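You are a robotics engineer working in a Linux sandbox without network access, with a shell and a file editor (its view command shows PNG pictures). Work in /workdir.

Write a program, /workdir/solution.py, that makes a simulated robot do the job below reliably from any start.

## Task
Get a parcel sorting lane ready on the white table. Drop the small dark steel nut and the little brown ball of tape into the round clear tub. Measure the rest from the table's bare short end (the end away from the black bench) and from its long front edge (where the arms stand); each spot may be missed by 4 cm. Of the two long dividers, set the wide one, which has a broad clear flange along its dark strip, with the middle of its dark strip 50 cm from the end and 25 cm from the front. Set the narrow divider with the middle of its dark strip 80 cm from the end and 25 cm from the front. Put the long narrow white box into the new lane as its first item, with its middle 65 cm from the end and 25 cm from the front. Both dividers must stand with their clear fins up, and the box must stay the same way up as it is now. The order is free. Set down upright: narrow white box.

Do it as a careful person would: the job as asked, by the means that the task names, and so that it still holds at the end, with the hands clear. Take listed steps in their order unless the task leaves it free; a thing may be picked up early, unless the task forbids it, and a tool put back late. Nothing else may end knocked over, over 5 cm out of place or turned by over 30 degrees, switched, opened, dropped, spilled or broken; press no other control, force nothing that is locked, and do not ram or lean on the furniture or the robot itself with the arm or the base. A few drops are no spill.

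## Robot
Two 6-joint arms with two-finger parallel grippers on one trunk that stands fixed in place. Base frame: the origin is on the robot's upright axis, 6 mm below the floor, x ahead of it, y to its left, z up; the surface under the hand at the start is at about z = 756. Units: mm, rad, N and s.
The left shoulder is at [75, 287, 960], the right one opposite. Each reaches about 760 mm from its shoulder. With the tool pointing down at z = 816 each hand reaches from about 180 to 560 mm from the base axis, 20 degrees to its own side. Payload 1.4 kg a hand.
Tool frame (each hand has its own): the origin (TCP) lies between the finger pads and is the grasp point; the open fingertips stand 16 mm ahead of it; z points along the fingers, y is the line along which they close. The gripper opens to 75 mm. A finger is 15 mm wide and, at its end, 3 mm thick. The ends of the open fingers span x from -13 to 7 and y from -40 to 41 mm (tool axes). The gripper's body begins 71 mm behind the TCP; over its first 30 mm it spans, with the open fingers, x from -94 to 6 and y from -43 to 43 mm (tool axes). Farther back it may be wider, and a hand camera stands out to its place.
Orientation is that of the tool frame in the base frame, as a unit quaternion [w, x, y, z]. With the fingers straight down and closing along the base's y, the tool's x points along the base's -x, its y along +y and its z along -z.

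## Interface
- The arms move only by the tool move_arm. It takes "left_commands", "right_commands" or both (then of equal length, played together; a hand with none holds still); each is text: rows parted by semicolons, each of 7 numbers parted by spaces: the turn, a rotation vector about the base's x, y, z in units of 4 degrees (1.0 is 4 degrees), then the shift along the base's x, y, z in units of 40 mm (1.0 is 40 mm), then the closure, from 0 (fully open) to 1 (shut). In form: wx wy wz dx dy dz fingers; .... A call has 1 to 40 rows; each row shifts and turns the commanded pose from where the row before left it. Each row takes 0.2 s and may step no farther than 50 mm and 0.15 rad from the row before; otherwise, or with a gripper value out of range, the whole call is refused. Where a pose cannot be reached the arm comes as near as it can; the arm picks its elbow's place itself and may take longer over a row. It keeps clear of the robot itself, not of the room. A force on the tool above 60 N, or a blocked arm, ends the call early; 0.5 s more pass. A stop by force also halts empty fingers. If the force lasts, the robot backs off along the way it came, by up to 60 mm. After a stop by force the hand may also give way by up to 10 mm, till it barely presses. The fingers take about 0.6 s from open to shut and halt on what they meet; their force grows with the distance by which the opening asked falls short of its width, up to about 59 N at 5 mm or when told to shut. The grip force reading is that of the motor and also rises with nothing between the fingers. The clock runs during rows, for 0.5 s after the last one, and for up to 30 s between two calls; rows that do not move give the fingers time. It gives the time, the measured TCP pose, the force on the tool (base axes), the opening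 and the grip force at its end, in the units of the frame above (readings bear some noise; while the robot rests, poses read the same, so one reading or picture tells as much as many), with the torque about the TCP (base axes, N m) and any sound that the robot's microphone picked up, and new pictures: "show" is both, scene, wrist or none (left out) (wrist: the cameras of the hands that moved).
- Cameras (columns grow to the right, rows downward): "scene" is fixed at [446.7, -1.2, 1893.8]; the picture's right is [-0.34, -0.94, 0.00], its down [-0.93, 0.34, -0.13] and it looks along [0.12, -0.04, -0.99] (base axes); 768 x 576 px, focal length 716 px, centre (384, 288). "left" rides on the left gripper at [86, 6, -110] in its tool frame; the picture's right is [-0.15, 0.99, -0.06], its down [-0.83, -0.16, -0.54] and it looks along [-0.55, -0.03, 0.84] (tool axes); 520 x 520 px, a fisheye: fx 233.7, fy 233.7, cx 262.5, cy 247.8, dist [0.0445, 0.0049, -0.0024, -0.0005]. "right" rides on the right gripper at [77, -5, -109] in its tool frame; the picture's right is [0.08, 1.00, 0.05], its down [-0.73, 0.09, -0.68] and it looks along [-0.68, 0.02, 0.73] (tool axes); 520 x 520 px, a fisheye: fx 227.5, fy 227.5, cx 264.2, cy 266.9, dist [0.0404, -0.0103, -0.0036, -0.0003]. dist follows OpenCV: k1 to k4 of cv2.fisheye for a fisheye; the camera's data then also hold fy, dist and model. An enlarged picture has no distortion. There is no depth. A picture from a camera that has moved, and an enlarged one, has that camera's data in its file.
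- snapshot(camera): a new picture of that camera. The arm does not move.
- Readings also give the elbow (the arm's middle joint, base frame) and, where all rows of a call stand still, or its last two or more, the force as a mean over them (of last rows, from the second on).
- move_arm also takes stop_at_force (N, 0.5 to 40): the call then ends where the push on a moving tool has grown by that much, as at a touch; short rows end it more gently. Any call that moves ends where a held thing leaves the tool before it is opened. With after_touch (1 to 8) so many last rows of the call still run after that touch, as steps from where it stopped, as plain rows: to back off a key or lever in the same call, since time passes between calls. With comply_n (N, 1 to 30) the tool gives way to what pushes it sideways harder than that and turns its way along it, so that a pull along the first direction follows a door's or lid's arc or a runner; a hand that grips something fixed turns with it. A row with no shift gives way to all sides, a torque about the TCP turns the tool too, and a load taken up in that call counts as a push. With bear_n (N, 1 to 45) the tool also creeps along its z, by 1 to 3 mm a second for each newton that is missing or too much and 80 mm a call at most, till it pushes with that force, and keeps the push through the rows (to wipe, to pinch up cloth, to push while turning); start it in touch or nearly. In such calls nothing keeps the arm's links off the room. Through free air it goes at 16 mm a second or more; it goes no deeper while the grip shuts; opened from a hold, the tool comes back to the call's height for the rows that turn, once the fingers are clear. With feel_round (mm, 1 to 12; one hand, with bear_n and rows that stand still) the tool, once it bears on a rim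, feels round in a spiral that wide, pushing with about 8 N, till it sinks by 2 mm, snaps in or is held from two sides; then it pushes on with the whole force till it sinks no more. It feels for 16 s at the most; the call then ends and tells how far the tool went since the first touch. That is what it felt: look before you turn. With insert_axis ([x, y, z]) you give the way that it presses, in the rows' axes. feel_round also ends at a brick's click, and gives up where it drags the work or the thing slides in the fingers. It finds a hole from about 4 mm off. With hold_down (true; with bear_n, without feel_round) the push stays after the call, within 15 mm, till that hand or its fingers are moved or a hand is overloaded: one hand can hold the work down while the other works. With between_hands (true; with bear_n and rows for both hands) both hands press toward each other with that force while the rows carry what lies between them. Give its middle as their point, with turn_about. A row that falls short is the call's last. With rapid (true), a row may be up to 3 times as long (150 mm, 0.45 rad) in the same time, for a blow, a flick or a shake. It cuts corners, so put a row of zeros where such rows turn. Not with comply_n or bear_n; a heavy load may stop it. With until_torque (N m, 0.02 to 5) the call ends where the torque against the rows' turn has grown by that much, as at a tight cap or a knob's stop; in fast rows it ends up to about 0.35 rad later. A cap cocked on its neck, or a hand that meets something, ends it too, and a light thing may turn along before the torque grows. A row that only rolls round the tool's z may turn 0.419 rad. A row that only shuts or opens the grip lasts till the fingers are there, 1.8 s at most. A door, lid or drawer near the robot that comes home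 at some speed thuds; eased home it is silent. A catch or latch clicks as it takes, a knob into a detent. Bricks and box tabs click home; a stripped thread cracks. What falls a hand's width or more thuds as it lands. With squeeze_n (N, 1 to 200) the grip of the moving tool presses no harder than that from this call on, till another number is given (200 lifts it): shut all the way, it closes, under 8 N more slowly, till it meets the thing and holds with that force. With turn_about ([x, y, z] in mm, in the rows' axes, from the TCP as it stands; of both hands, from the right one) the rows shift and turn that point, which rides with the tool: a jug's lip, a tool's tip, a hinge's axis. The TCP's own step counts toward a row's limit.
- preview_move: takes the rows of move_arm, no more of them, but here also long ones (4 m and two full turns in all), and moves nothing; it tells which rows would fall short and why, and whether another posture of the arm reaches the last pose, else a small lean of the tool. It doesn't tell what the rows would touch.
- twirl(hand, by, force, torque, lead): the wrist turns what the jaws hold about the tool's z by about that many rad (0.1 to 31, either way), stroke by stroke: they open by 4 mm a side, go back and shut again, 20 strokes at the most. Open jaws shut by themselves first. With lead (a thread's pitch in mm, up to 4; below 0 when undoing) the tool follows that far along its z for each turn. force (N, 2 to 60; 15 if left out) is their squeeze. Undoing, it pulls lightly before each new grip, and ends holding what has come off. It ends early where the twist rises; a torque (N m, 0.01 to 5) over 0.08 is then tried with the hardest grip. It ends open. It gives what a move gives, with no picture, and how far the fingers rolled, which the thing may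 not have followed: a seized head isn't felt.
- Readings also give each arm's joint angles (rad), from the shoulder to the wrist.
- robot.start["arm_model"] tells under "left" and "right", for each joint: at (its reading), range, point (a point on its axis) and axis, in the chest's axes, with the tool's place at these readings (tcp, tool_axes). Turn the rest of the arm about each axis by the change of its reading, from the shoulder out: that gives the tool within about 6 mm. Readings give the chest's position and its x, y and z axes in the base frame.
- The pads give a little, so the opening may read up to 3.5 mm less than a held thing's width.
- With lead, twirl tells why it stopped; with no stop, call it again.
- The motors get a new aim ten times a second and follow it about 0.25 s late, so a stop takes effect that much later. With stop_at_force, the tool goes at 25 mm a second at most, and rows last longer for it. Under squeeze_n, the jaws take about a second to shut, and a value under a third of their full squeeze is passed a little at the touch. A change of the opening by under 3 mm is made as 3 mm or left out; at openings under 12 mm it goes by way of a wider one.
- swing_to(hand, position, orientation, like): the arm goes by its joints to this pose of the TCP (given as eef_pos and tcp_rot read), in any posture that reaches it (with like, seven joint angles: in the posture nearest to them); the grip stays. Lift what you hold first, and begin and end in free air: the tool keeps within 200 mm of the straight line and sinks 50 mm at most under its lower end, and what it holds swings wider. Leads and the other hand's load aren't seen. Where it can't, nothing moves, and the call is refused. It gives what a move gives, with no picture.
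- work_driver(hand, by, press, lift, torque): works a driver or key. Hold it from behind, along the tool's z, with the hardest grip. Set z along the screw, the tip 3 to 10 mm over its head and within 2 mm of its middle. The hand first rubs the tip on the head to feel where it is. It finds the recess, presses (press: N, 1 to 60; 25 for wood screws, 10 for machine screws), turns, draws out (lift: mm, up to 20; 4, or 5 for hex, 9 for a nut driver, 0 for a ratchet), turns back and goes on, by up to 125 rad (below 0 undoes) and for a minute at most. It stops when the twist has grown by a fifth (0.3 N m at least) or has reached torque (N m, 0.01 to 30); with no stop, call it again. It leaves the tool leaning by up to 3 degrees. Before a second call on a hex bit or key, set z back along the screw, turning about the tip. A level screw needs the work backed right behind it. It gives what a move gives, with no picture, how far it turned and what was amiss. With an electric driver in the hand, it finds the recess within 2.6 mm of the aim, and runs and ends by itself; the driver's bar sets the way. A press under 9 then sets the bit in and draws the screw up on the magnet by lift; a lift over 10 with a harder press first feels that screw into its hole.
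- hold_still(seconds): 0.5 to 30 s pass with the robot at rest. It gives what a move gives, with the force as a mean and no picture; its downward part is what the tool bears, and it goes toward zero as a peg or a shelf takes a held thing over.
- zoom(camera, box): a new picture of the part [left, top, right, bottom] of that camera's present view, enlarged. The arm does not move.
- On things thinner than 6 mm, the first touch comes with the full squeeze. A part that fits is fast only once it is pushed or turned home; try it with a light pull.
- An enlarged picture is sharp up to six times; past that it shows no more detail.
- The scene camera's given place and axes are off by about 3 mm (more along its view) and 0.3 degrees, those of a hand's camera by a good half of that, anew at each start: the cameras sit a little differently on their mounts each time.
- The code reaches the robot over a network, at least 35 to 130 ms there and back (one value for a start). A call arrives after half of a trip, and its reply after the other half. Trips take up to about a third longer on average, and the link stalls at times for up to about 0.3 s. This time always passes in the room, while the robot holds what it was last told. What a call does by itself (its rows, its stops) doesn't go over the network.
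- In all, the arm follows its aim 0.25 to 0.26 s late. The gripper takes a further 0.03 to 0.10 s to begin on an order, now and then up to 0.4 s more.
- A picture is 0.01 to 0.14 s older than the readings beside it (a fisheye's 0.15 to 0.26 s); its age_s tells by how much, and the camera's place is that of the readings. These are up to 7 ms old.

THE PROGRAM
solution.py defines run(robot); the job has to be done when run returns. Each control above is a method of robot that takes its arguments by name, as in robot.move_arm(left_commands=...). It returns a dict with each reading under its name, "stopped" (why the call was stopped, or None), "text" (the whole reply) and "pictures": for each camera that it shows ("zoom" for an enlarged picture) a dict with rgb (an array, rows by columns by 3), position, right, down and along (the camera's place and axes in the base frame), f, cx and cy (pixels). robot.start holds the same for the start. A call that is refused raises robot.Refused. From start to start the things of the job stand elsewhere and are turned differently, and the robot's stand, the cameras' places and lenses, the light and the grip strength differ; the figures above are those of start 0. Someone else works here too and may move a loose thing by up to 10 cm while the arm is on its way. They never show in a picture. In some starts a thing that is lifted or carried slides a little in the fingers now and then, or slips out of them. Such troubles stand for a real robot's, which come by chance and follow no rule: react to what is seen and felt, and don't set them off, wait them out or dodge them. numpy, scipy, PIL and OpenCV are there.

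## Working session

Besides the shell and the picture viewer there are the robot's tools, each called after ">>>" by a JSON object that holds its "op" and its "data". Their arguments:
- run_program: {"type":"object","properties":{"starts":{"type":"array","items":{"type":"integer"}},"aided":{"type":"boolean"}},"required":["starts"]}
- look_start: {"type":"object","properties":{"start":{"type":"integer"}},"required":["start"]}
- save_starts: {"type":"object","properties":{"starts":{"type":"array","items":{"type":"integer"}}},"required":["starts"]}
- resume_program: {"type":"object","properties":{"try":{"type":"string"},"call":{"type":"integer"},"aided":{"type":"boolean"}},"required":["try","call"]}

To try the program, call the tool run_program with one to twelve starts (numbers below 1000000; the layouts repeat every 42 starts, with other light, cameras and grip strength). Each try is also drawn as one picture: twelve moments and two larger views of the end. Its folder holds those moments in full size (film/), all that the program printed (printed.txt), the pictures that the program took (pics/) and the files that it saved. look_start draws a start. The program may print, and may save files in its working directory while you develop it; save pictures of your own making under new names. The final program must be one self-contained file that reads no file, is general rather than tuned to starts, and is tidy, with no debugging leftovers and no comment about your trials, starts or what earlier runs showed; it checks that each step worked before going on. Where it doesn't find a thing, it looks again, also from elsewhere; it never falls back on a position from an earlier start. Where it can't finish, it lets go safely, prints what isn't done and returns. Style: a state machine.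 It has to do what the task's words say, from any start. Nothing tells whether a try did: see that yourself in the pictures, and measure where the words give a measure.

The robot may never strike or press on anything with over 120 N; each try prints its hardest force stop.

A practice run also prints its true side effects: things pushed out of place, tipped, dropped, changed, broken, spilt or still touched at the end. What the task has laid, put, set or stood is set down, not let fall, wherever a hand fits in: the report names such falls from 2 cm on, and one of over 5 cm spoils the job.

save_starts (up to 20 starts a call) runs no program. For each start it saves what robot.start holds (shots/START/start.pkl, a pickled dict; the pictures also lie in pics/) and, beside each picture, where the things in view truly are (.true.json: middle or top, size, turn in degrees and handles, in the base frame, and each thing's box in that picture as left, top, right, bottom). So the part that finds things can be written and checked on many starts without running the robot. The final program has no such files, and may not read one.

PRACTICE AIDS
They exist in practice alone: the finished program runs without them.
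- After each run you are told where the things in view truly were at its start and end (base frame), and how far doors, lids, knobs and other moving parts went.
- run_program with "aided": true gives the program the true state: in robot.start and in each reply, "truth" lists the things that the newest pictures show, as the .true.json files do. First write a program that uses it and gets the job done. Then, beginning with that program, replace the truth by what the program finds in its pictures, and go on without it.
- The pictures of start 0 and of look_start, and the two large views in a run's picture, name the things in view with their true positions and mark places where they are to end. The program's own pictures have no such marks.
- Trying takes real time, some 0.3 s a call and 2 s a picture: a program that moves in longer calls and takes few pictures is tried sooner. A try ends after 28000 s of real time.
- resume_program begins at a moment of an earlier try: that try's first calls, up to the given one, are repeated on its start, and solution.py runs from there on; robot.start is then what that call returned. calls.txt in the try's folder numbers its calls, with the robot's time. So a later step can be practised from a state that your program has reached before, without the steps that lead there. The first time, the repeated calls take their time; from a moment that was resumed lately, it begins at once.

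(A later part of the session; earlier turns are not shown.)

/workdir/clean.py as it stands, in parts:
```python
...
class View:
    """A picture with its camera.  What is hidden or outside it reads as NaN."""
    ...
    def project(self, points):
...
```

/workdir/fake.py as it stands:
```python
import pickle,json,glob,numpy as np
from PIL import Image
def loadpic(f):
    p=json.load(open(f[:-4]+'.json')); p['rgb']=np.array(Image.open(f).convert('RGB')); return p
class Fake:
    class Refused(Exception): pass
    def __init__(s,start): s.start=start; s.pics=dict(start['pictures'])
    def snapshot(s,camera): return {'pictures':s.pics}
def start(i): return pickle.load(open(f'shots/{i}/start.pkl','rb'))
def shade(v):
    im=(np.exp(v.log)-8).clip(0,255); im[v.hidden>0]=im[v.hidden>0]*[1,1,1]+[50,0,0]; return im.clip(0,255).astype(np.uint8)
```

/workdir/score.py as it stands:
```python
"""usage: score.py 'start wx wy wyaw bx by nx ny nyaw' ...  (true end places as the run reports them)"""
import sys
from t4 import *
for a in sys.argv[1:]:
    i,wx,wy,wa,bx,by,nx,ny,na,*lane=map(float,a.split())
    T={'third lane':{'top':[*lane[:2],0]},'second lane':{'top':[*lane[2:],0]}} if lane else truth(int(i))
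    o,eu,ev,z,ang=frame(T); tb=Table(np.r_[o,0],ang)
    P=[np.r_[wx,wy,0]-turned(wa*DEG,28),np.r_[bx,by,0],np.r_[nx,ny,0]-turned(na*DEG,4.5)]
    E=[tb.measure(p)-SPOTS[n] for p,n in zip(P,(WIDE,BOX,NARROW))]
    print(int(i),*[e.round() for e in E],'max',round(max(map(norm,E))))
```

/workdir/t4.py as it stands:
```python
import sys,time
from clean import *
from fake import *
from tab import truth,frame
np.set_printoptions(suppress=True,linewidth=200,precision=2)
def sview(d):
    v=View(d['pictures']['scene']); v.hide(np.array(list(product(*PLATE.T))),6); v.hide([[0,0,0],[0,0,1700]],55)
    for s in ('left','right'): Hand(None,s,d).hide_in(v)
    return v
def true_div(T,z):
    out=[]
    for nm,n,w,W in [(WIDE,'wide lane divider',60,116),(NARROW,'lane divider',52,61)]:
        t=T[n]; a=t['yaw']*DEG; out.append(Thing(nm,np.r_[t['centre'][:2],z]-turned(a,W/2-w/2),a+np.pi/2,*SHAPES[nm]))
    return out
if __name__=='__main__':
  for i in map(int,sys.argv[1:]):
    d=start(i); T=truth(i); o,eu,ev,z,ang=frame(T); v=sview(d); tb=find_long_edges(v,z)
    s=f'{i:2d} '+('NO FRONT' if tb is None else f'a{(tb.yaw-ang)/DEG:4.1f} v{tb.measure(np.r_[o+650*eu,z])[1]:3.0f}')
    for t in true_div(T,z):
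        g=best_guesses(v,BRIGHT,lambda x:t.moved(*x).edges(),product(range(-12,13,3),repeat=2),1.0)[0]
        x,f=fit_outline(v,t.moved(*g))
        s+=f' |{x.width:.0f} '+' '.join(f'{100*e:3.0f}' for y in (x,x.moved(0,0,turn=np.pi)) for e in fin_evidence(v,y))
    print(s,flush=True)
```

>>> {"op": "run_program", "data": {"starts": [8407,8409,8422,8423,8424,8425,8426,8427,8428,8429,8430,8431]}}

```text
start 8407: the program ran to its end; ended at 467 s after 293 calls; force stops 0; side effects: none; picture: runs/035_start8407/film.png
truly, at the start (base frame, mm): clear tub middle [691.0, -356.0, 783.0], turned 171.0 degrees; tape wad middle [516.0, -140.0, 754.0], turned 147.0 degrees; wide lane divider middle [543.0, 66.0, 767.0], turned -71.0 degrees; third lane top [561.0, -167.0, 743.0], turned -86.0 degrees; narrow white box middle [662.0, 391.0, 786.0], turned 16.0 degrees; second lane edge top [481.0, -32.0, 743.0], turned -86.0 degrees; lane divider middle [587.0, 234.0, 767.0], turned -86.0 degrees; second lane top [580.0, 115.0, 743.0], turned -86.0 degrees
truly, at the end (base frame, mm): steel nut middle [658.0, -345.0, 754.0], turned -35.0 degrees; clear tub middle [691.0, -356.0, 783.0], turned 171.0 degrees; tape wad middle [694.0, -393.0, 757.0], turned 175.0 degrees; wide lane divider middle [514.0, -169.0, 767.0], turned -86.0 degrees; third lane top [561.0, -167.0, 743.0], turned -86.0 degrees; narrow white box middle [496.0, -2.0, 786.0], turned 95.0 degrees; second lane edge top [481.0, -32.0, 743.0], turned -86.0 degrees; lane divider middle [485.0, 147.0, 767.0], turned -85.0 degrees; second lane top [580.0, 115.0, 743.0], turned -86.0 degrees
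Taking the steel nut with the right hand.
PINCH: the white box is not where it was
Taking the steel nut with the right hand.
Taking the ball of tape with the right hand.
Taking the wide divider with the right hand.
Taking the white box with the left hand.
Taking the white box with the left hand.
Taking the white box with the right hand.
Taking the narrow divider with the left hand.
steel nut: done
ball of tape: done
wide divider: done, 11 mm from its spot
white box: done, 1 mm from its spot
narrow divider: done, 2 mm from its spot

start 8409: the program ran to its end; ended at 342 s after 210 calls; force stops 0; side effects: none; picture: runs/035_start8409/film.png
truly, at the start (base frame, mm): steel nut middle [468.0, 211.0, 747.0], turned -139.0 degrees; clear tub middle [528.0, 3.0, 784.0], turned 105.0 degrees; tape wad middle [375.0, 205.0, 754.0], turned -95.0 degrees; wide lane divider middle [253.0, 373.0, 767.0], turned -50.0 degrees; third lane top [538.0, 211.0, 744.0], turned -51.0 degrees; narrow white box middle [51.0, 575.0, 787.0], turned 143.0 degrees; second lane edge top [395.0, 274.0, 744.0], turned -51.0 degrees; lane divider middle [195.0, 444.0, 767.0], turned -51.0 degrees; second lane top [392.0, 452.0, 744.0], turned -51.0 degrees
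truly, at the end (base frame, mm): steel nut middle [534.0, 0.0, 752.0], turned -89.0 degrees; clear tub middle [528.0, 3.0, 784.0], turned 105.0 degrees; tape wad middle [560.0, 0.0, 759.0], turned -111.0 degrees; wide lane divider middle [489.0, 179.0, 767.0], turned -51.0 degrees; third lane top [538.0, 211.0, 744.0], turned -51.0 degrees; narrow white box middle [382.0, 325.0, 787.0], turned 129.0 degrees; second lane edge top [395.0, 274.0, 744.0], turned -51.0 degrees; lane divider middle [289.0, 429.0, 767.0], turned -51.0 degrees; second lane top [392.0, 452.0, 744.0], turned -51.0 degrees
Taking the steel nut with the left hand.
Taking the ball of tape with the left hand.
Taking the wide divider with the left hand.
Taking the white box with the left hand.
CARRY: the left arm was stopped in row 5 (left hand): the held thing left the tool; the commanded pose is now the measured one
Taking the white box with the left hand.
Taking the narrow divider with the left hand.
steel nut: done
ball of tape: done
wide divider: done, 11 mm from its spot
white box: done, 12 mm from its spot
narrow divider: done, 4 mm from its spot

start 8422: the program ran to its end; ended at 288 s after 170 calls; force stops 0; side effects: none; picture: runs/035_start8422/film.png
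truly, at the start (base frame, mm): steel nut middle [503.0, -194.0, 752.0], turned 22.0 degrees; clear tub middle [542.0, -491.0, 787.0], turned -54.0 degrees; tape wad middle [360.0, -301.0, 758.0], turned -140.0 degrees; wide lane divider middle [503.0, 28.0, 772.0], turned -98.0 degrees; third lane top [450.0, -245.0, 749.0], turned -93.0 degrees; narrow white box middle [603.0, 305.0, 791.0], turned 79.0 degrees; second lane edge top [388.0, -101.0, 749.0], turned -93.0 degrees; lane divider middle [557.0, 148.0, 772.0], turned -93.0 degrees; second lane top [505.0, 33.0, 749.0], turned -93.0 degrees
truly, at the end (base frame, mm): steel nut middle [558.0, -498.0, 756.0], turned -1.0 degrees; clear tub middle [542.0, -491.0, 787.0], turned -54.0 degrees; tape wad middle [523.0, -451.0, 761.0], turned 113.0 degrees; wide lane divider middle [394.0, -244.0, 772.0], turned -93.0 degrees; third lane top [450.0, -245.0, 749.0], turned -93.0 degrees; narrow white box middle [410.0, -64.0, 791.0], turned 87.0 degrees; second lane edge top [388.0, -101.0, 749.0], turned -93.0 degrees; lane divider middle [415.0, 81.0, 772.0], turned -93.0 degrees; second lane top [505.0, 33.0, 749.0], turned -93.0 degrees
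Taking the steel nut with the right hand.
Taking the ball of tape with the right hand.
Taking the wide divider with the right hand.
Taking the white box with the left hand.
Taking the narrow divider with the left hand.
steel nut: done
ball of tape: done
wide divider: done, 5 mm from its spot
white box: done, 9 mm from its spot
narrow divider: done, 6 mm from its spot

start 8423: the program ran to its end; ended at 408 s after 254 calls; force stops 0; side effects: none; picture: runs/035_start8423/film.png
truly, at the start (base frame, mm): steel nut middle [646.0, -81.0, 748.0], turned 155.0 degrees; clear tub middle [613.0, -270.0, 780.0], turned -49.0 degrees; tape wad middle [324.0, -31.0, 754.0], turned 176.0 degrees; wide lane divider middle [418.0, 125.0, 768.0], turned -98.0 degrees; third lane top [573.0, -178.0, 744.0], turned -86.0 degrees; narrow white box middle [443.0, 404.0, 788.0], turned 132.0 degrees; second lane edge top [494.0, -43.0, 744.0], turned -86.0 degrees; lane divider middle [463.0, 272.0, 768.0], turned -86.0 degrees; second lane top [594.0, 104.0, 744.0], turned -86.0 degrees
truly, at the end (base frame, mm): clear tub middle [613.0, -270.0, 780.0], turned -49.0 degrees; tape wad middle [639.0, -287.0, 759.0], turned -155.0 degrees; wide lane divider middle [528.0, -129.0, 768.0], turned 94.0 degrees; third lane top [573.0, -178.0, 744.0], turned -86.0 degrees; narrow white box middle [513.0, -9.0, 788.0], turned 93.0 degrees; lane divider middle [500.0, 141.0, 768.0], turned -86.0 degrees; second lane top [594.0, 104.0, 744.0], turned -86.0 degrees
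Taking the steel nut with the right hand.
Taking the ball of tape with the right hand.
Taking the wide divider with the left hand.
Taking the wide divider with the right hand.
Taking the narrow divider with the left hand.
Taking the white box with the left hand.
Taking the narrow divider with the left hand.
steel nut: done
ball of tape: done
wide divider: done, 11 mm from its spot
white box: done, 4 mm from its spot
narrow divider: done, 3 mm from its spot

start 8424: the program ran to its end; ended at 401 s after 239 calls; force stops 0; side effects: none; picture: runs/035_start8424/film.png
truly, at the start (base frame, mm): steel nut middle [552.0, -270.0, 749.0], turned -57.0 degrees; clear tub middle [590.0, -402.0, 782.0], turned -141.0 degrees; tape wad middle [452.0, -51.0, 755.0], turned 51.0 degrees; wide lane divider middle [579.0, 124.0, 769.0], turned -90.0 degrees; third lane top [483.0, -181.0, 745.0], turned -90.0 degrees; narrow white box middle [572.0, 361.0, 788.0], turned 138.0 degrees; second lane edge top [414.0, -41.0, 745.0], turned -90.0 degrees; lane divider middle [580.0, 216.0, 769.0], turned -91.0 degrees; second lane top [525.0, 99.0, 745.0], turned -90.0 degrees
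truly, at the end (base frame, mm): steel nut middle [593.0, -414.0, 756.0], turned -107.0 degrees; clear tub middle [590.0, -402.0, 782.0], turned -141.0 degrees; tape wad middle [603.0, -401.0, 760.0], turned -38.0 degrees; wide lane divider middle [432.0, -189.0, 769.0], turned -90.0 degrees; third lane top [483.0, -181.0, 745.0], turned -90.0 degrees; narrow white box middle [437.0, -20.0, 788.0], turned 89.0 degrees; second lane edge top [414.0, -41.0, 745.0], turned -90.0 degrees; lane divider middle [448.0, 127.0, 769.0], turned -90.0 degrees; second lane top [525.0, 99.0, 745.0], turned -90.0 degrees
Looking for the table's bare end
Taking the steel nut with the right hand.
PINCH: the wide divider is not where it was
Taking the steel nut with the right hand.
Taking the ball of tape with the right hand.
DROP: the right arm was stopped in row 5 (right hand): the held thing left the tool; the commanded pose is now the measured one
Taking the ball of tape with the right hand.
Taking the wide divider with the left hand.
Taking the wide divider with the right hand.
Taking the white box with the left hand.
Taking the narrow divider with the left hand.
steel nut: done
ball of tape: done
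wide divider: done, 4 mm from its spot
white box: done, 5 mm from its spot
narrow divider: done, 14 mm from its spot

start 8425: the program ran to its end; ended at 352 s after 214 calls; force stops 0; side effects: none; picture: runs/035_start8425/film.png
truly, at the start (base frame, mm): steel nut middle [570.0, -232.0, 762.0], turned 3.0 degrees; clear tub middle [635.0, -393.0, 795.0], turned -112.0 degrees; tape wad middle [301.0, -229.0, 768.0], turned -43.0 degrees; wide lane divider middle [471.0, -3.0, 782.0], turned 84.0 degrees; third lane top [540.0, -250.0, 759.0], turned -89.0 degrees; narrow white box middle [574.0, 269.0, 799.0], turned 110.0 degrees; second lane edge top [469.0, -111.0, 759.0], turned -89.0 degrees; lane divider middle [407.0, 146.0, 782.0], turned -89.0 degrees; second lane top [577.0, 30.0, 759.0], turned -89.0 degrees; grey plastic plate middle [573.0, 465.0, 760.0], turned -150.0 degrees
truly, at the end (base frame, mm): clear tub middle [635.0, -393.0, 795.0], turned -112.0 degrees; tape wad middle [630.0, -374.0, 771.0], turned -117.0 degrees; wide lane divider middle [483.0, -200.0, 782.0], turned 91.0 degrees; third lane top [540.0, -250.0, 759.0], turned -89.0 degrees; narrow white box middle [495.0, -81.0, 799.0], turned 90.0 degrees; second lane edge top [469.0, -111.0, 759.0], turned -89.0 degrees; lane divider middle [487.0, 69.0, 782.0], turned -89.0 degrees; second lane top [577.0, 30.0, 759.0], turned -89.0 degrees
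Taking the steel nut with the right hand.
Looking for the steel nut
Taking the ball of tape with the right hand.
Taking the wide divider with the right hand.
Taking the narrow divider with the left hand.
Taking the white box with the left hand.
Taking the narrow divider with the left hand.
steel nut: done
ball of tape: done
wide divider: done, 4 mm from its spot
white box: done, 11 mm from its spot
narrow divider: done, 6 mm from its spot

start 8426: the program ran to its end; ended at 338 s after 198 calls; force stops 0; side effects: none; picture: runs/035_start8426/film.png
truly, at the start (base frame, mm): steel nut middle [536.0, -126.0, 763.0], turned -27.0 degrees; clear tub middle [519.0, -455.0, 798.0], turned 140.0 degrees; tape wad middle [354.0, -250.0, 770.0], turned 61.0 degrees; wide lane divider middle [510.0, 77.0, 783.0], turned -94.0 degrees; third lane top [485.0, -228.0, 760.0], turned -95.0 degrees; narrow white box middle [623.0, 294.0, 801.0], turned -97.0 degrees; second lane edge top [427.0, -82.0, 760.0], turned -95.0 degrees; lane divider middle [517.0, 169.0, 783.0], turned -95.0 degrees; second lane top [548.0, 48.0, 760.0], turned -95.0 degrees
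truly, at the end (base frame, mm): steel nut middle [505.0, -449.0, 767.0], turned -157.0 degrees; clear tub middle [519.0, -455.0, 798.0], turned 140.0 degrees; tape wad middle [508.0, -487.0, 770.0], turned 103.0 degrees; wide lane divider middle [434.0, -231.0, 783.0], turned -95.0 degrees; third lane top [485.0, -228.0, 760.0], turned -95.0 degrees; narrow white box middle [447.0, -56.0, 801.0], turned -95.0 degrees; lane divider middle [457.0, 94.0, 783.0], turned -95.0 degrees; second lane top [548.0, 48.0, 760.0], turned -95.0 degrees
Taking the steel nut with the right hand.
Taking the ball of tape with the right hand.
Taking the wide divider with the right hand.
Taking the narrow divider with the left hand.
Taking the white box with the left hand.
Taking the narrow divider with the left hand.
steel nut: done
ball of tape: done
wide divider: done, 3 mm from its spot
white box: done, 6 mm from its spot
narrow divider: done, 2 mm from its spot

start 8427: the program ran to its end; ended at 402 s after 248 calls; force stops 0; side effects: none; picture: runs/035_start8427/film.png
truly, at the start (base frame, mm): steel nut middle [595.0, -88.0, 761.0], turned -52.0 degrees; clear tub middle [600.0, -308.0, 794.0], turned -85.0 degrees; tape wad middle [639.0, -32.0, 767.0], turned 92.0 degrees; wide lane divider middle [625.0, 108.0, 781.0], turned -88.0 degrees; third lane top [534.0, -169.0, 758.0], turned -84.0 degrees; narrow white box middle [525.0, 417.0, 801.0], turned 155.0 degrees; second lane edge top [449.0, -37.0, 758.0], turned -84.0 degrees; lane divider middle [546.0, 233.0, 781.0], turned -84.0 degrees; second lane top [542.0, 114.0, 758.0], turned -84.0 degrees
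truly, at the end (base frame, mm): steel nut middle [607.0, -311.0, 765.0], turned -129.0 degrees; clear tub middle [600.0, -308.0, 794.0], turned -85.0 degrees; tape wad middle [566.0, -292.0, 767.0], turned 116.0 degrees; wide lane divider middle [478.0, -188.0, 781.0], turned -83.0 degrees; third lane top [534.0, -169.0, 758.0], turned -84.0 degrees; narrow white box middle [456.0, -20.0, 801.0], turned 96.0 degrees; lane divider middle [444.0, 131.0, 781.0], turned -84.0 degrees; second lane top [542.0, 114.0, 758.0], turned -84.0 degrees
Looking for the table's bare end
Taking the steel nut with the right hand.
PINCH: the hand's camera does not see the steel nut
Taking the steel nut with the right hand.
Taking the ball of tape with the right hand.
Taking the wide divider with the left hand.
Taking the wide divider with the right hand.
Taking the white box with the left hand.
Taking the narrow divider with the left hand.
steel nut: done
ball of tape: done
wide divider: done, 4 mm from its spot
white box: done, 12 mm from its spot
narrow divider: done, 2 mm from its spot

start 8428: the program ran to its end; ended at 417 s after 258 calls; force stops 0; side effects: none; picture: runs/035_start8428/film.png
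truly, at the start (base frame, mm): steel nut middle [468.0, -181.0, 747.0], turned 150.0 degrees; clear tub middle [492.0, -422.0, 781.0], turned 61.0 degrees; tape wad middle [506.0, -177.0, 754.0], turned -168.0 degrees; wide lane divider middle [509.0, 32.0, 767.0], turned -104.0 degrees; third lane top [480.0, -237.0, 744.0], turned -96.0 degrees; narrow white box middle [662.0, 293.0, 784.0], turned 164.0 degrees; second lane edge top [425.0, -90.0, 744.0], turned -96.0 degrees; lane divider middle [586.0, 152.0, 767.0], turned -96.0 degrees; second lane top [549.0, 37.0, 744.0], turned -96.0 degrees
truly, at the end (base frame, mm): steel nut middle [479.0, -415.0, 751.0], turned 79.0 degrees; clear tub middle [492.0, -422.0, 781.0], turned 61.0 degrees; tape wad middle [519.0, -420.0, 759.0], turned -165.0 degrees; wide lane divider middle [428.0, -237.0, 767.0], turned -96.0 degrees; third lane top [480.0, -237.0, 744.0], turned -96.0 degrees; narrow white box middle [448.0, -61.0, 784.0], turned 84.0 degrees; second lane edge top [425.0, -90.0, 744.0], turned -96.0 degrees; lane divider middle [464.0, 87.0, 767.0], turned -96.0 degrees; second lane top [549.0, 37.0, 744.0], turned -96.0 degrees
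Looking for the table's bare end
Taking the steel nut with the right hand.
Taking the ball of tape with the right hand.
Taking the wide divider with the right hand.
Taking the white box with the left hand.
Taking the white box with the left hand.
Taking the white box with the right hand.
Taking the narrow divider with the left hand.
steel nut: done
ball of tape: done
wide divider: done, 5 mm from its spot
white box: done, 2 mm from its spot
narrow divider: done, 6 mm from its spot

start 8429: the program ran to its end; ended at 367 s after 216 calls; force stops 0; side effects: none; picture: runs/035_start8429/film.png
truly, at the start (base frame, mm): steel nut middle [617.0, -224.0, 757.0], turned 87.0 degrees; clear tub middle [663.0, -486.0, 793.0], turned -96.0 degrees; tape wad middle [495.0, -396.0, 762.0], turned -139.0 degrees; wide lane divider middle [573.0, -88.0, 776.0], turned 73.0 degrees; third lane top [503.0, -308.0, 753.0], turned -96.0 degrees; narrow white box middle [714.0, 249.0, 796.0], turned -65.0 degrees; second lane edge top [448.0, -162.0, 753.0], turned -96.0 degrees; lane divider middle [642.0, 78.0, 776.0], turned -96.0 degrees; second lane top [571.0, -34.0, 753.0], turned -96.0 degrees
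truly, at the end (base frame, mm): steel nut middle [628.0, -451.0, 761.0], turned -24.0 degrees; clear tub middle [663.0, -486.0, 793.0], turned -96.0 degrees; tape wad middle [654.0, -525.0, 766.0], turned 111.0 degrees; wide lane divider middle [454.0, -253.0, 776.0], turned 84.0 degrees; third lane top [503.0, -308.0, 753.0], turned -96.0 degrees; narrow white box middle [467.0, -133.0, 796.0], turned -97.0 degrees; second lane edge top [448.0, -162.0, 753.0], turned -96.0 degrees; lane divider middle [479.0, 8.0, 776.0], turned -96.0 degrees; second lane top [571.0, -34.0, 753.0], turned -96.0 degrees
Taking the steel nut with the right hand.
Taking the ball of tape with the right hand.
Taking the wide divider with the right hand.
Taking the white box with the left hand.
Taking the white box with the right hand.
Taking the narrow divider with the left hand.
steel nut: done
ball of tape: done
wide divider: done, 3 mm from its spot
white box: done, 1 mm from its spot
narrow divider: done, 3 mm from its spot

start 8430: the program ran to its end; ended at 349 s after 211 calls; force stops 0; side effects: none; picture: runs/035_start8430/film.png
truly, at the start (base frame, mm): clear tub middle [602.0, -449.0, 784.0], turned 123.0 degrees; tape wad middle [537.0, -66.0, 756.0], turned 54.0 degrees; wide lane divider middle [618.0, 64.0, 771.0], turned -87.0 degrees; third lane top [523.0, -246.0, 747.0], turned -88.0 degrees; narrow white box middle [533.0, 349.0, 787.0], turned 30.0 degrees; second lane edge top [448.0, -108.0, 747.0], turned -88.0 degrees; lane divider middle [614.0, 156.0, 771.0], turned -88.0 degrees; second lane top [553.0, 36.0, 747.0], turned -88.0 degrees
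truly, at the end (base frame, mm): steel nut middle [598.0, -445.0, 754.0], turned 12.0 degrees; clear tub middle [602.0, -449.0, 784.0], turned 123.0 degrees; tape wad middle [618.0, -456.0, 760.0], turned 3.0 degrees; wide lane divider middle [470.0, -253.0, 771.0], turned -88.0 degrees; third lane top [523.0, -246.0, 747.0], turned -88.0 degrees; narrow white box middle [473.0, -70.0, 787.0], turned 91.0 degrees; second lane edge top [448.0, -108.0, 747.0], turned -88.0 degrees; lane divider middle [458.0, 73.0, 771.0], turned -88.0 degrees; second lane top [553.0, 36.0, 747.0], turned -88.0 degrees
Looking for the table's bare end
Taking the steel nut with the right hand.
Taking the ball of tape with the right hand.
Taking the wide divider with the left hand.
Taking the wide divider with the right hand.
Taking the white box with the left hand.
Taking the narrow divider with the left hand.
steel nut: done
ball of tape: done
wide divider: done, 1 mm from its spot
white box: done, 12 mm from its spot
narrow divider: done, 4 mm from its spot

start 8431: the program ran to its end; ended at 410 s after 251 calls; force stops 0; side effects: none; picture: runs/035_start8431/film.png
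truly, at the start (base frame, mm): steel nut middle [561.0, -308.0, 743.0], turned 130.0 degrees; clear tub middle [579.0, -421.0, 778.0], turned -7.0 degrees; tape wad middle [453.0, -259.0, 750.0], turned 50.0 degrees; wide lane divider middle [545.0, -85.0, 764.0], turned -85.0 degrees; third lane top [514.0, -295.0, 740.0], turned -95.0 degrees; narrow white box middle [605.0, 262.0, 780.0], turned -170.0 degrees; second lane edge top [458.0, -149.0, 740.0], turned -95.0 degrees; lane divider middle [602.0, 96.0, 764.0], turned -96.0 degrees; second lane top [581.0, -20.0, 740.0], turned -95.0 degrees
truly, at the end (base frame, mm): steel nut middle [584.0, -438.0, 750.0], turned 99.0 degrees; clear tub middle [579.0, -421.0, 778.0], turned -7.0 degrees; tape wad middle [597.0, -417.0, 754.0], turned 57.0 degrees; wide lane divider middle [460.0, -273.0, 764.0], turned -95.0 degrees; third lane top [514.0, -295.0, 740.0], turned -95.0 degrees; narrow white box middle [481.0, -119.0, 780.0], turned -96.0 degrees; lane divider middle [494.0, 19.0, 764.0], turned -95.0 degrees; second lane top [581.0, -20.0, 740.0], turned -95.0 degrees
Taking the steel nut with the right hand.
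Taking the ball of tape with the right hand.
Taking the wide divider with the right hand.
Taking the white box with the left hand.
Taking the white box with the left hand.
Taking the white box with the right hand.
Taking the narrow divider with the left hand.
steel nut: done
ball of tape: done
wide divider: done, 22 mm from its spot
white box: done, 4 mm from its spot
narrow divider: done, 9 mm from its spot
```

>>> {"op": "run_program", "data": {"starts": [8432,8433,8434,8435,8436,8437,8438,8439,8440,8441]}}

```text
start 8432: the program ran to its end; ended at 411 s after 235 calls; force stops 0; side effects: none; picture: runs/036_start8432/film.png
truly, at the start (base frame, mm): steel nut middle [534.0, -140.0, 744.0], turned -151.0 degrees; clear tub middle [474.0, -266.0, 777.0], turned -89.0 degrees; tape wad middle [305.0, -219.0, 751.0], turned 26.0 degrees; wide lane divider middle [373.0, 84.0, 765.0], turned -84.0 degrees; third lane top [545.0, -208.0, 741.0], turned -85.0 degrees; narrow white box middle [546.0, 291.0, 785.0], turned 84.0 degrees; second lane edge top [462.0, -75.0, 741.0], turned -85.0 degrees; lane divider middle [364.0, 175.0, 765.0], turned -85.0 degrees; second lane top [559.0, 75.0, 741.0], turned -85.0 degrees
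truly, at the end (base frame, mm): steel nut middle [469.0, -275.0, 748.0], turned -174.0 degrees; clear tub middle [474.0, -272.0, 777.0], turned -88.0 degrees; tape wad middle [507.0, -248.0, 755.0], turned -67.0 degrees; wide lane divider middle [489.0, -142.0, 765.0], turned 95.0 degrees; third lane top [545.0, -208.0, 741.0], turned -85.0 degrees; narrow white box middle [484.0, -35.0, 785.0], turned 95.0 degrees; second lane edge top [462.0, -75.0, 741.0], turned -85.0 degrees; lane divider middle [465.0, 114.0, 765.0], turned -85.0 degrees; second lane top [559.0, 75.0, 741.0], turned -85.0 degrees
Taking the steel nut with the right hand.
Taking the ball of tape with the right hand.
Taking the wide divider with the left hand.
Taking the wide divider with the right hand.
Taking the narrow divider with the left hand.
Taking the white box with the left hand.
Taking the narrow divider with the left hand.
steel nut: done
ball of tape: done
wide divider: done, 18 mm from its spot
white box: done, 6 mm from its spot
narrow divider: done, 3 mm from its spot

start 8433: the program ran to its end; ended at 390 s after 239 calls; force stops 0; side effects: none; picture: runs/036_start8433/film.png
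truly, at the start (base frame, mm): steel nut middle [466.0, -108.0, 748.0], turned -26.0 degrees; clear tub middle [534.0, -284.0, 781.0], turned 10.0 degrees; tape wad middle [317.0, -6.0, 754.0], turned 121.0 degrees; wide lane divider middle [422.0, 137.0, 768.0], turned -86.0 degrees; third lane top [546.0, -126.0, 744.0], turned -85.0 degrees; narrow white box middle [352.0, 371.0, 786.0], turned -73.0 degrees; second lane edge top [464.0, 8.0, 744.0], turned -85.0 degrees; lane divider middle [378.0, 259.0, 768.0], turned -85.0 degrees; second lane top [561.0, 157.0, 744.0], turned -85.0 degrees
truly, at the end (base frame, mm): clear tub middle [534.0, -284.0, 781.0], turned 10.0 degrees; tape wad middle [532.0, -284.0, 765.0], turned 73.0 degrees; wide lane divider middle [496.0, -135.0, 768.0], turned -85.0 degrees; third lane top [546.0, -126.0, 744.0], turned -85.0 degrees; narrow white box middle [479.0, 43.0, 786.0], turned -85.0 degrees; second lane edge top [464.0, 8.0, 744.0], turned -85.0 degrees; lane divider middle [471.0, 188.0, 768.0], turned -86.0 degrees; second lane top [561.0, 157.0, 744.0], turned -85.0 degrees
Taking the steel nut with the right hand.
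Taking the ball of tape with the right hand.
Taking the wide divider with the right hand.
Taking the narrow divider with the left hand.
Taking the white box with the left hand.
Taking the white box with the left hand.
Taking the narrow divider with the left hand.
steel nut: done
ball of tape: done
wide divider: done, 3 mm from its spot
white box: done, 2 mm from its spot
narrow divider: done, 6 mm from its spot

start 8434: the program ran to its end; ended at 331 s after 205 calls; force stops 0; side effects: none; picture: runs/036_start8434/film.png
truly, at the start (base frame, mm): steel nut middle [598.0, -176.0, 754.0], turned 178.0 degrees; clear tub middle [493.0, -356.0, 786.0], turned -121.0 degrees; tape wad middle [357.0, -183.0, 760.0], turned 71.0 degrees; wide lane divider middle [389.0, 52.0, 774.0], turned -76.0 degrees; third lane top [480.0, -168.0, 750.0], turned -87.0 degrees; narrow white box middle [411.0, 400.0, 794.0], turned -142.0 degrees; second lane edge top [402.0, -32.0, 750.0], turned -87.0 degrees; lane divider middle [436.0, 228.0, 774.0], turned -87.0 degrees; second lane top [505.0, 114.0, 750.0], turned -87.0 degrees
truly, at the end (base frame, mm): steel nut middle [483.0, -356.0, 757.0], turned -3.0 degrees; clear tub middle [493.0, -356.0, 786.0], turned -121.0 degrees; tape wad middle [524.0, -380.0, 763.0], turned 106.0 degrees; wide lane divider middle [425.0, -164.0, 774.0], turned -87.0 degrees; third lane top [480.0, -168.0, 750.0], turned -87.0 degrees; narrow white box middle [424.0, 20.0, 794.0], turned -87.0 degrees; second lane edge top [402.0, -32.0, 750.0], turned -87.0 degrees; lane divider middle [412.0, 162.0, 774.0], turned -87.0 degrees; second lane top [505.0, 114.0, 750.0], turned -87.0 degrees
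Taking the steel nut with the right hand.
Taking the ball of tape with the right hand.
Taking the wide divider with the right hand.
Taking the narrow divider with the left hand.
Taking the white box with the left hand.
Taking the narrow divider with the left hand.
steel nut: done
ball of tape: done
wide divider: done, 9 mm from its spot
white box: done, 15 mm from its spot
narrow divider: done, 8 mm from its spot

start 8435: the program ran to its end; ended at 296 s after 170 calls; force stops 0; side effects: none; picture: runs/036_start8435/film.png
truly, at the start (base frame, mm): clear tub middle [634.0, -422.0, 791.0], turned 106.0 degrees; tape wad middle [498.0, -259.0, 760.0], turned 123.0 degrees; wide lane divider middle [595.0, 26.0, 774.0], turned 81.0 degrees; third lane top [501.0, -227.0, 751.0], turned -85.0 degrees; narrow white box middle [501.0, 300.0, 796.0], turned 86.0 degrees; second lane edge top [420.0, -93.0, 751.0], turned -85.0 degrees; lane divider middle [537.0, 174.0, 774.0], turned -87.0 degrees; second lane top [519.0, 55.0, 751.0], turned -85.0 degrees
truly, at the end (base frame, mm): clear tub middle [634.0, -422.0, 791.0], turned 106.0 degrees; tape wad middle [679.0, -409.0, 761.0], turned 152.0 degrees; wide lane divider middle [448.0, -174.0, 774.0], turned 96.0 degrees; third lane top [501.0, -227.0, 751.0], turned -85.0 degrees; narrow white box middle [442.0, -56.0, 796.0], turned 94.0 degrees; lane divider middle [425.0, 95.0, 774.0], turned -86.0 degrees; second lane top [519.0, 55.0, 751.0], turned -85.0 degrees
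Taking the steel nut with the right hand.
Taking the ball of tape with the right hand.
Taking the wide divider with the right hand.
Taking the white box with the left hand.
Taking the narrow divider with the left hand.
steel nut: done
ball of tape: done
wide divider: done, 6 mm from its spot
white box: done, 6 mm from its spot
narrow divider: done, 4 mm from its spot

start 8436: the program ran to its end; ended at 341 s after 211 calls; force stops 0; side effects: none; picture: runs/036_start8436/film.png
truly, at the start (base frame, mm): steel nut middle [432.0, -367.0, 746.0], turned -74.0 degrees; clear tub middle [481.0, -522.0, 783.0], turned -118.0 degrees; tape wad middle [468.0, -225.0, 752.0], turned -144.0 degrees; wide lane divider middle [375.0, 74.0, 766.0], turned -86.0 degrees; third lane top [514.0, -225.0, 742.0], turned -87.0 degrees; narrow white box middle [354.0, 353.0, 787.0], turned 65.0 degrees; second lane edge top [436.0, -89.0, 742.0], turned -87.0 degrees; lane divider middle [370.0, 166.0, 766.0], turned -87.0 degrees; second lane top [538.0, 57.0, 742.0], turned -87.0 degrees
truly, at the end (base frame, mm): clear tub middle [481.0, -522.0, 783.0], turned -118.0 degrees; tape wad middle [482.0, -529.0, 762.0], turned 177.0 degrees; wide lane divider middle [457.0, -232.0, 766.0], turned -87.0 degrees; third lane top [514.0, -225.0, 742.0], turned -87.0 degrees; narrow white box middle [453.0, -46.0, 787.0], turned 94.0 degrees; second lane edge top [436.0, -89.0, 742.0], turned -87.0 degrees; lane divider middle [448.0, 94.0, 766.0], turned -86.0 degrees; second lane top [538.0, 57.0, 742.0], turned -87.0 degrees
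Taking the steel nut with the right hand.
Taking the ball of tape with the right hand.
Taking the wide divider with the right hand.
Taking the narrow divider with the left hand.
Taking the white box with the left hand.
Taking the narrow divider with the left hand.
steel nut: done
ball of tape: done
wide divider: done, 4 mm from its spot
white box: done, 10 mm from its spot
narrow divider: done, 6 mm from its spot

start 8437: the program ran to its end; ended at 341 s after 205 calls; force stops 0; side effects: none; picture: runs/036_start8437/film.png
truly, at the start (base frame, mm): steel nut middle [533.0, -340.0, 748.0], turned 119.0 degrees; clear tub middle [571.0, -467.0, 781.0], turned 132.0 degrees; tape wad middle [355.0, -105.0, 753.0], turned -153.0 degrees; wide lane divider middle [501.0, 116.0, 768.0], turned -83.0 degrees; third lane top [500.0, -192.0, 745.0], turned -83.0 degrees; narrow white box middle [484.0, 340.0, 791.0], turned -112.0 degrees; second lane edge top [414.0, -62.0, 745.0], turned -83.0 degrees; lane divider middle [490.0, 207.0, 768.0], turned -83.0 degrees; second lane top [507.0, 90.0, 745.0], turned -83.0 degrees
truly, at the end (base frame, mm): steel nut middle [580.0, -489.0, 755.0], turned -90.0 degrees; clear tub middle [571.0, -467.0, 781.0], turned 132.0 degrees; tape wad middle [580.0, -462.0, 759.0], turned 161.0 degrees; wide lane divider middle [444.0, -209.0, 768.0], turned -84.0 degrees; third lane top [500.0, -192.0, 745.0], turned -83.0 degrees; narrow white box middle [431.0, -32.0, 791.0], turned -84.0 degrees; lane divider middle [409.0, 110.0, 768.0], turned -83.0 degrees; second lane top [507.0, 90.0, 745.0], turned -83.0 degrees
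Taking the steel nut with the right hand.
Taking the ball of tape with the right hand.
Taking the wide divider with the right hand.
Taking the white box with the left hand.
Taking the white box with the right hand.
Taking the narrow divider with the left hand.
steel nut: done
ball of tape: done
wide divider: done, 4 mm from its spot
white box: done, 2 mm from its spot
narrow divider: done, 5 mm from its spot

start 8438: the program ran to its end; ended at 336 s after 208 calls; force stops 0; side effects: none; picture: runs/036_start8438/film.png
truly, at the start (base frame, mm): steel nut middle [508.0, -209.0, 762.0], turned -87.0 degrees; clear tub middle [614.0, -450.0, 798.0], turned -18.0 degrees; tape wad middle [444.0, -292.0, 768.0], turned 38.0 degrees; wide lane divider middle [488.0, 53.0, 782.0], turned 90.0 degrees; third lane top [560.0, -189.0, 759.0], turned -85.0 degrees; narrow white box middle [553.0, 363.0, 800.0], turned 101.0 degrees; second lane edge top [479.0, -55.0, 759.0], turned -85.0 degrees; lane divider middle [493.0, 205.0, 782.0], turned -86.0 degrees; second lane top [577.0, 93.0, 759.0], turned -85.0 degrees
truly, at the end (base frame, mm): steel nut middle [663.0, -464.0, 766.0], turned -58.0 degrees; clear tub middle [614.0, -450.0, 798.0], turned -18.0 degrees; tape wad middle [641.0, -492.0, 771.0], turned 30.0 degrees; wide lane divider middle [502.0, -143.0, 782.0], turned 94.0 degrees; third lane top [560.0, -189.0, 759.0], turned -85.0 degrees; narrow white box middle [501.0, -15.0, 800.0], turned 94.0 degrees; lane divider middle [483.0, 129.0, 782.0], turned -86.0 degrees; second lane top [577.0, 93.0, 759.0], turned -85.0 degrees
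Taking the steel nut with the right hand.
Taking the ball of tape with the right hand.
Taking the wide divider with the right hand.
Taking the narrow divider with the left hand.
Taking the white box with the left hand.
Taking the narrow divider with the left hand.
steel nut: done
ball of tape: done
wide divider: done, 2 mm from its spot
white box: done, 11 mm from its spot
narrow divider: done, 4 mm from its spot

start 8439: the program ran to its end; ended at 289 s after 174 calls; force stops 0; side effects: none; picture: runs/036_start8439/film.png
truly, at the start (base frame, mm): steel nut middle [571.0, -307.0, 754.0], turned 36.0 degrees; clear tub middle [597.0, -448.0, 790.0], turned -114.0 degrees; tape wad middle [467.0, -228.0, 761.0], turned -52.0 degrees; wide lane divider middle [473.0, 5.0, 774.0], turned -84.0 degrees; third lane top [487.0, -221.0, 750.0], turned -87.0 degrees; narrow white box middle [528.0, 335.0, 796.0], turned -41.0 degrees; second lane edge top [409.0, -85.0, 750.0], turned -87.0 degrees; lane divider middle [560.0, 178.0, 774.0], turned -84.0 degrees; second lane top [511.0, 61.0, 750.0], turned -87.0 degrees
truly, at the end (base frame, mm): steel nut middle [640.0, -458.0, 761.0], turned 180.0 degrees; clear tub middle [597.0, -448.0, 790.0], turned -114.0 degrees; tape wad middle [608.0, -455.0, 764.0], turned -71.0 degrees; wide lane divider middle [436.0, -226.0, 774.0], turned -87.0 degrees; third lane top [487.0, -221.0, 750.0], turned -87.0 degrees; narrow white box middle [435.0, -38.0, 796.0], turned -87.0 degrees; second lane edge top [409.0, -85.0, 750.0], turned -87.0 degrees; lane divider middle [421.0, 105.0, 774.0], turned -87.0 degrees; second lane top [511.0, 61.0, 750.0], turned -87.0 degrees
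Taking the steel nut with the right hand.
Taking the ball of tape with the right hand.
Taking the wide divider with the right hand.
Taking the white box with the left hand.
Taking the narrow divider with the left hand.
steel nut: done
ball of tape: done
wide divider: done, 2 mm from its spot
white box: done, 11 mm from its spot
narrow divider: done, 5 mm from its spot

start 8440: the program ran to its end; ended at 455 s after 278 calls; force stops 0; side effects: none; picture: runs/036_start8440/film.png
truly, at the start (base frame, mm): steel nut middle [352.0, -211.0, 757.0], turned -5.0 degrees; clear tub middle [598.0, -275.0, 790.0], turned 158.0 degrees; tape wad middle [393.0, -16.0, 763.0], turned -32.0 degrees; wide lane divider middle [441.0, 106.0, 777.0], turned -97.0 degrees; third lane top [505.0, -203.0, 754.0], turned -93.0 degrees; narrow white box middle [566.0, 383.0, 795.0], turned -85.0 degrees; second lane edge top [443.0, -59.0, 754.0], turned -93.0 degrees; lane divider middle [451.0, 244.0, 777.0], turned -93.0 degrees; second lane top [561.0, 75.0, 754.0], turned -93.0 degrees
truly, at the end (base frame, mm): steel nut middle [602.0, -298.0, 764.0], turned -68.0 degrees; clear tub middle [594.0, -299.0, 790.0], turned 158.0 degrees; tape wad middle [581.0, -283.0, 768.0], turned -31.0 degrees; wide lane divider middle [455.0, -166.0, 777.0], turned 87.0 degrees; third lane top [505.0, -203.0, 754.0], turned -93.0 degrees; narrow white box middle [462.0, -61.0, 795.0], turned -93.0 degrees; second lane edge top [443.0, -59.0, 754.0], turned -93.0 degrees; lane divider middle [481.0, 83.0, 777.0], turned -94.0 degrees; second lane top [561.0, 75.0, 754.0], turned -93.0 degrees
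Looking for the table's bare end
Taking the steel nut with the right hand.
Taking the ball of tape with the right hand.
Taking the wide divider with the left hand.
Taking the wide divider with the right hand.
Taking the wide divider with the right hand.
Taking the narrow divider with the left hand.
Taking the white box with the left hand.
Taking the narrow divider with the left hand.
GRASP: the narrow divider is not where it was
Taking the narrow divider with the left hand.
steel nut: done
ball of tape: done
wide divider: done, 19 mm from its spot
white box: done, 3 mm from its spot
narrow divider: done, 14 mm from its spot

start 8441: the program ran to its end; ended at 363 s after 225 calls; force stops 0; side effects: none; picture: runs/036_start8441/film.png
truly, at the start (base frame, mm): steel nut middle [531.0, -168.0, 758.0], turned -126.0 degrees; clear tub middle [532.0, -450.0, 790.0], turned -46.0 degrees; tape wad middle [404.0, -106.0, 764.0], turned 166.0 degrees; wide lane divider middle [384.0, 70.0, 778.0], turned -88.0 degrees; third lane top [537.0, -232.0, 755.0], turned -89.0 degrees; narrow white box middle [480.0, 320.0, 794.0], turned 19.0 degrees; second lane edge top [464.0, -94.0, 755.0], turned -89.0 degrees; lane divider middle [381.0, 162.0, 778.0], turned -89.0 degrees; second lane top [570.0, 49.0, 755.0], turned -89.0 degrees
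truly, at the end (base frame, mm): steel nut middle [524.0, -442.0, 762.0], turned -158.0 degrees; clear tub middle [532.0, -450.0, 790.0], turned -46.0 degrees; tape wad middle [550.0, -472.0, 767.0], turned -159.0 degrees; wide lane divider middle [486.0, -236.0, 778.0], turned -89.0 degrees; third lane top [537.0, -232.0, 755.0], turned -89.0 degrees; narrow white box middle [478.0, -59.0, 794.0], turned 91.0 degrees; lane divider middle [476.0, 91.0, 778.0], turned -89.0 degrees; second lane top [570.0, 49.0, 755.0], turned -89.0 degrees
Taking the steel nut with the right hand.
Taking the ball of tape with the right hand.
Taking the wide divider with the right hand.
Taking the narrow divider with the left hand.
Taking the white box with the left hand.
Taking the white box with the right hand.
Taking the narrow divider with the left hand.
steel nut: done
ball of tape: done
wide divider: done, 2 mm from its spot
white box: done, 3 mm from its spot
narrow divider: done, 1 mm from its spot
```

```bash
cd /workdir && python score.py '8407 514 -169 -86 496 -2 485 147 -85 561 -167 580 115' '8409 489 179 -51 382 325 289 429 -51 538 211 392 452' '8422 394 -244 -93 410 -64 415 81 -93 450 -245 505 33' '8423 528 -129 94 513 -9 500 141 -86 573 -178 594 104' '8424 432 -189 -90 437 -20 448 127 -90 483 -181 525 99' '8425 483 -200 91 495 -81 487 69 -89 540 -250 577 30' '8426 434 -231 -95 447 -56 457 94 -95 485 -228 548 48' '8427 478 -188 -83 456 -20 444 131 -84 534 -169 542 114' '8428 428 -237 -96 448 -61 464 87 -96 480 -237 549 37' '8429 454 -253 84 467 -133 479 8 -96 503 -308 571 -34' '8430 470 -253 -88 473 -70 458 73 -88 523 -246 553 36' '8431 460 -273 -95 481 -119 494 19 -95 514 -295 581 -20' '8432 489 -142 95 484 -35 465 114 -85 545 -208 559 75' '8433 496 -135 -85 479 43 471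 188 -86 546 -126 561 157' '8434 425 -164 -87 424 20 412 162 -87 480 -168 505 114' '8435 448 -174 96 442 -56 425 95 -86 501 -227 519 55' '8436 457 -232 -87 453 -46 448 94 -86 514 -225 538 57' '8437 444 -209 -84 431 -32 409 110 -83 500 -192 507 90' '8438 502 -143 94 501 -15 483 129 -86 560 -189 577 93' '8439 436 -226 -87 435 -38 421 105 -87 487 -221 511 61' '8440 455 -166 87 462 -61 481 83 -94 505 -203 561 75' '8441 486 -236 -89 478 -59 476 91 -89 537 -232 570 49' > sc.txt; awk '{printf "%s:%s ", $1,$NF}' sc.txt; echo; grep -E "^(8440|8431|8427)" sc.txt
cat > chk_a.py <<'E'
from clean import *
from fake import loadpic
from PIL import Image
import glob
L=[(8423,613,-270,750),(8425,635,-393,765),(8433,534,-284,750),(8435,634,-422,758),(8436,481,-522,750)]
im=Image.new('RGB',(240*len(L),240))
for i,(s,*c) in enumerate(L):
    f=sorted(glob.glob(f'runs/03[56]_start{s}/pics/*_scene.png'))[-1]
    p=loadpic(f); u,v=View(p).project(np.array(c,float))
    im.paste(Image.fromarray(p['rgb']).crop((int(u-55),int(v-55),int(u+55),int(v+55))).resize((240,240),Image.LANCZOS),(240*i,0))
im.save('/tmp/tub.png')
E
python chk_a.py; ls runs/036_start8440/pics/*.png | head -18 | xargs -n1 basename | tr '\n' ' '
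```

```text
8407:10 8409:17 8422:9 8423:9 8424:15 8425:7 8426:5 8427:17 8428:5 8429:7 8430:10 8431:25 8432:23 8433:5 8434:21 8435:11 8436:12 8437:8 8438:10 8439:18 8440:33 8441:9 
8427 [-5. -8.] [-13. -11.] [-7. -5.] max 17
8431 [25. -6.] [2. 0.] [-5. -0.] max 25
8440 [-14.  -2.] [-31.  -1.] [-31.  10.] max 33
000_left.png 000_right.png 000_scene.png 001_scene.png 005_scene.png 008_left.png 010_left.png 013_left.png 017_right.png 019_right.png 022_right.png 024_right.png 027_scene.png 029_right.png 033_scene.png 036_right.png 046_right.png 052_right.png 
```

View /tmp/tub.png

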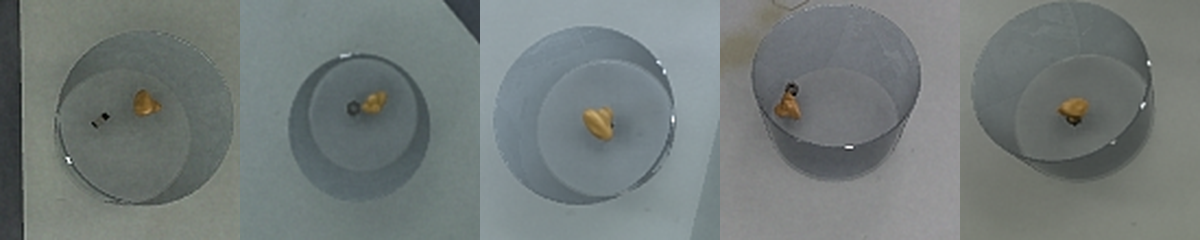

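```bash
cd /workdir && cat > chk_c.py <<'E'
from PIL import Image
d='runs/036_start8440/pics/'
im=Image.new('RGB',(533+2*400,400)); im.paste(Image.open(d+'027_scene.png').resize((533,400)),(0,0))
for i,f in enumerate(('029_right','022_right')): im.paste(Image.open(d+f+'.png').resize((400,400)),(533+400*i,0))
im.save('/tmp/pair.png')
E
python chk_c.py; cat debug.py | head -60; grep -l "bare end" runs/*/printed.txt | tr '\n' ' ' | sed 's#runs/##g; s#/printed.txt##g'; ls runs/026_start326 runs/036_start8440 | head -30 | tr '\n' ' '; cat runs/036_start8440/pics/029_right.json | tr -d ' \n'
```

```text
import time as _t
np.set_printoptions(suppress=True, linewidth=200, precision=1)
_LOG = []
def _d(*a):
    _LOG.append(' '.join(str(x) for x in a))
_print = print
def print(*a):
    _d('>>', *a)
    if not str(a[0]).startswith(('Taking', 'Picking')) and ': done' not in str(a[0]): _print(*a)
def _wrap(owner, name, after):
    f = owner[name] if isinstance(owner, dict) else getattr(owner, name)
    def g(*a, **k):
        r = f(*a, **k); after(r, *a, **k); return r
    owner.__setitem__(name, g) if isinstance(owner, dict) else setattr(owner, name, g)
_FITS = []
_VIEWS = []
_wrap(globals(), 'fit_edges', lambda r, *a, **k: _FITS.append(r))
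def _sup(n): return [f'{f.matched.sum()}/{f.seen.sum()}' for f in _FITS[-n:]]
def _keep(tag, view, *a):
    v = dict(view.__dict__); v['log'] = cv2.imencode('.png', (np.exp(v['log']) - 8).round().astype(np.uint8))[1]; v['hidden'] = cv2.imencode('.png', v['hidden'])[1]
    _VIEWS.append((tag, v, [dict(x.__dict__) if hasattr(x, '__dict__') else x for x in a])); return f'[v{len(_VIEWS)-1}]'
_wrap(Hand, 'follow', lambda r, h, poses, *a, **k: _d('   follow', h.side[0], len(poses), poses[-1][0], 'err', h.position - poses[-1][0], rotation_vector(h.frame @ poses[-1][1].T) / DEG, 'w', h.opening, 'F', h.reading('force'), 'REACH' if 'reach' in h.readings['text'] else ''))
_wrap(Hand, 'nudge', lambda r, h, s, *a, **k: _d('   nudge', s[2], h.position, 'F', h.reading('force')))
_wrap(Hand, 'set_fingers', lambda r, h, o, *a, **k: _d('   fingers', o, '->', h.opening, h.reading('finger_force'), h.position))
_wrap(Hand, 'reading_errors', lambda r, h, v, e: _d('  calib', h.side, None if r is None else r / ([DEG] * 3 + [1] * 3), max((int(f.matched.sum()), int(f.seen.sum())) for f in _FITS[-15:]), _keep('calib', v, e, h.position, h.frame, h.side)))
_wrap(Hand, 'measure_camera_shifts', lambda r, h, v: _d('  camshift', h.side, r, _sup(1)))
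_wrap(globals(), 'find_close', lambda r, v, t: _d('  close', t.name, None if r is None else (r.centre - t.centre, round((r.yaw - t.yaw) / DEG, 1), round(r.width, 1)), _sup(3), _keep('close', v, t)))
_wrap(globals(), 'find_spot', lambda r, v, t, reach: v.fisheye is not None and _d('  spot', t.name, None if r is None else r.centre - t.centre, _keep('spot', v, t, reach)))
_wrap(globals(), 'find_again', lambda r, v, t: (r is None or norm(r.centre - t.centre) > 6) and _d('  again', t.name, None if r is None else r.centre - t.centre, _sup(1), _keep('again', v, t)))
def _state(j):
    return ' '.join(f"{n[:5]}{j.table.measure(t.centre).round()}{wrap(t.yaw - j.table.yaw) / DEG:.0f}" for n, t in j.things.items()) + f' tub:{sorted(j.in_tub)}'
_wrap(Job, 'survey', lambda r, j: _d(' survey', j.hands[0].readings['time_s'], _state(j)))
_wrap(Job, 'calibrate', lambda r, j: _d(' table', j.table.corner, round(j.table.yaw / DEG, 2), round(j.table.depth), j.table.end_found))
def _chosen(r, j):
    if r is State.GRASP:
        g = j.plan.grasp; _d(' plan', j.name, g.hand.side, 'turn', round(g.turn), 'back', g.back, 'lean', round(g.lean / DEG), 'roll', round(g.roll / DEG), 'n', len(j.plan.places), 'to', j.table.measure(j.plan.places[-1].centre), 'lift', j.plan.lifts.min(), j.plan.lifts.max())
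_wrap(Job, 'choose', _chosen)
def run(robot):
    import pickle, traceback
    t0 = _t.process_time()
    j = Job(robot)
    try: j.run()
    except Exception: print(traceback.format_exc()[-700:])
    _print(_state(j), list(j.tries.values()), f'cpu {_t.process_time() - t0:.0f}')
    open('log.txt', 'w').write('\n'.join(_LOG).replace('np.float64', '').replace('array', '') + '\n')
    pickle.dump(_VIEWS, open('views.pkl', 'wb'))
012_start5 013_start15 015_start39 019_start103 019_start128 020_start114 022_start217 022_start218 022_start220 023_start223 023_start227 023_start230 024_start234 024_start235 024_start238 024_start241 024_start242 026_start326 027_start5007 027_start5025 029_start217 030_start217 030_start409 031_start6013 031_start6037 032_start6037 033_start8409 034_start8413 035_start8424 035_start8427 035_start8428 035_start8430 036_start8440 runs/026_start326: calls.txt film film.png log.txt pics printed.txt solution.py views.pkl  runs/036_start8440: calls.txt film film.png pics printed.txt solution.py {"position":[287.6,-525.1,1028.0],"right":[0.1077,0.9928,-0.0513],"down":[0.5134,-0.0114,0.8581],"along":[0.8514,-0.1189,-0.5109],"f":247.2,"cx":267.4,"cy":249.8,"fy":247.2,"dist":[0.0197,-0.0,-0.0034,-0.0004],"model":"fisheye","age_s":0.2}
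```

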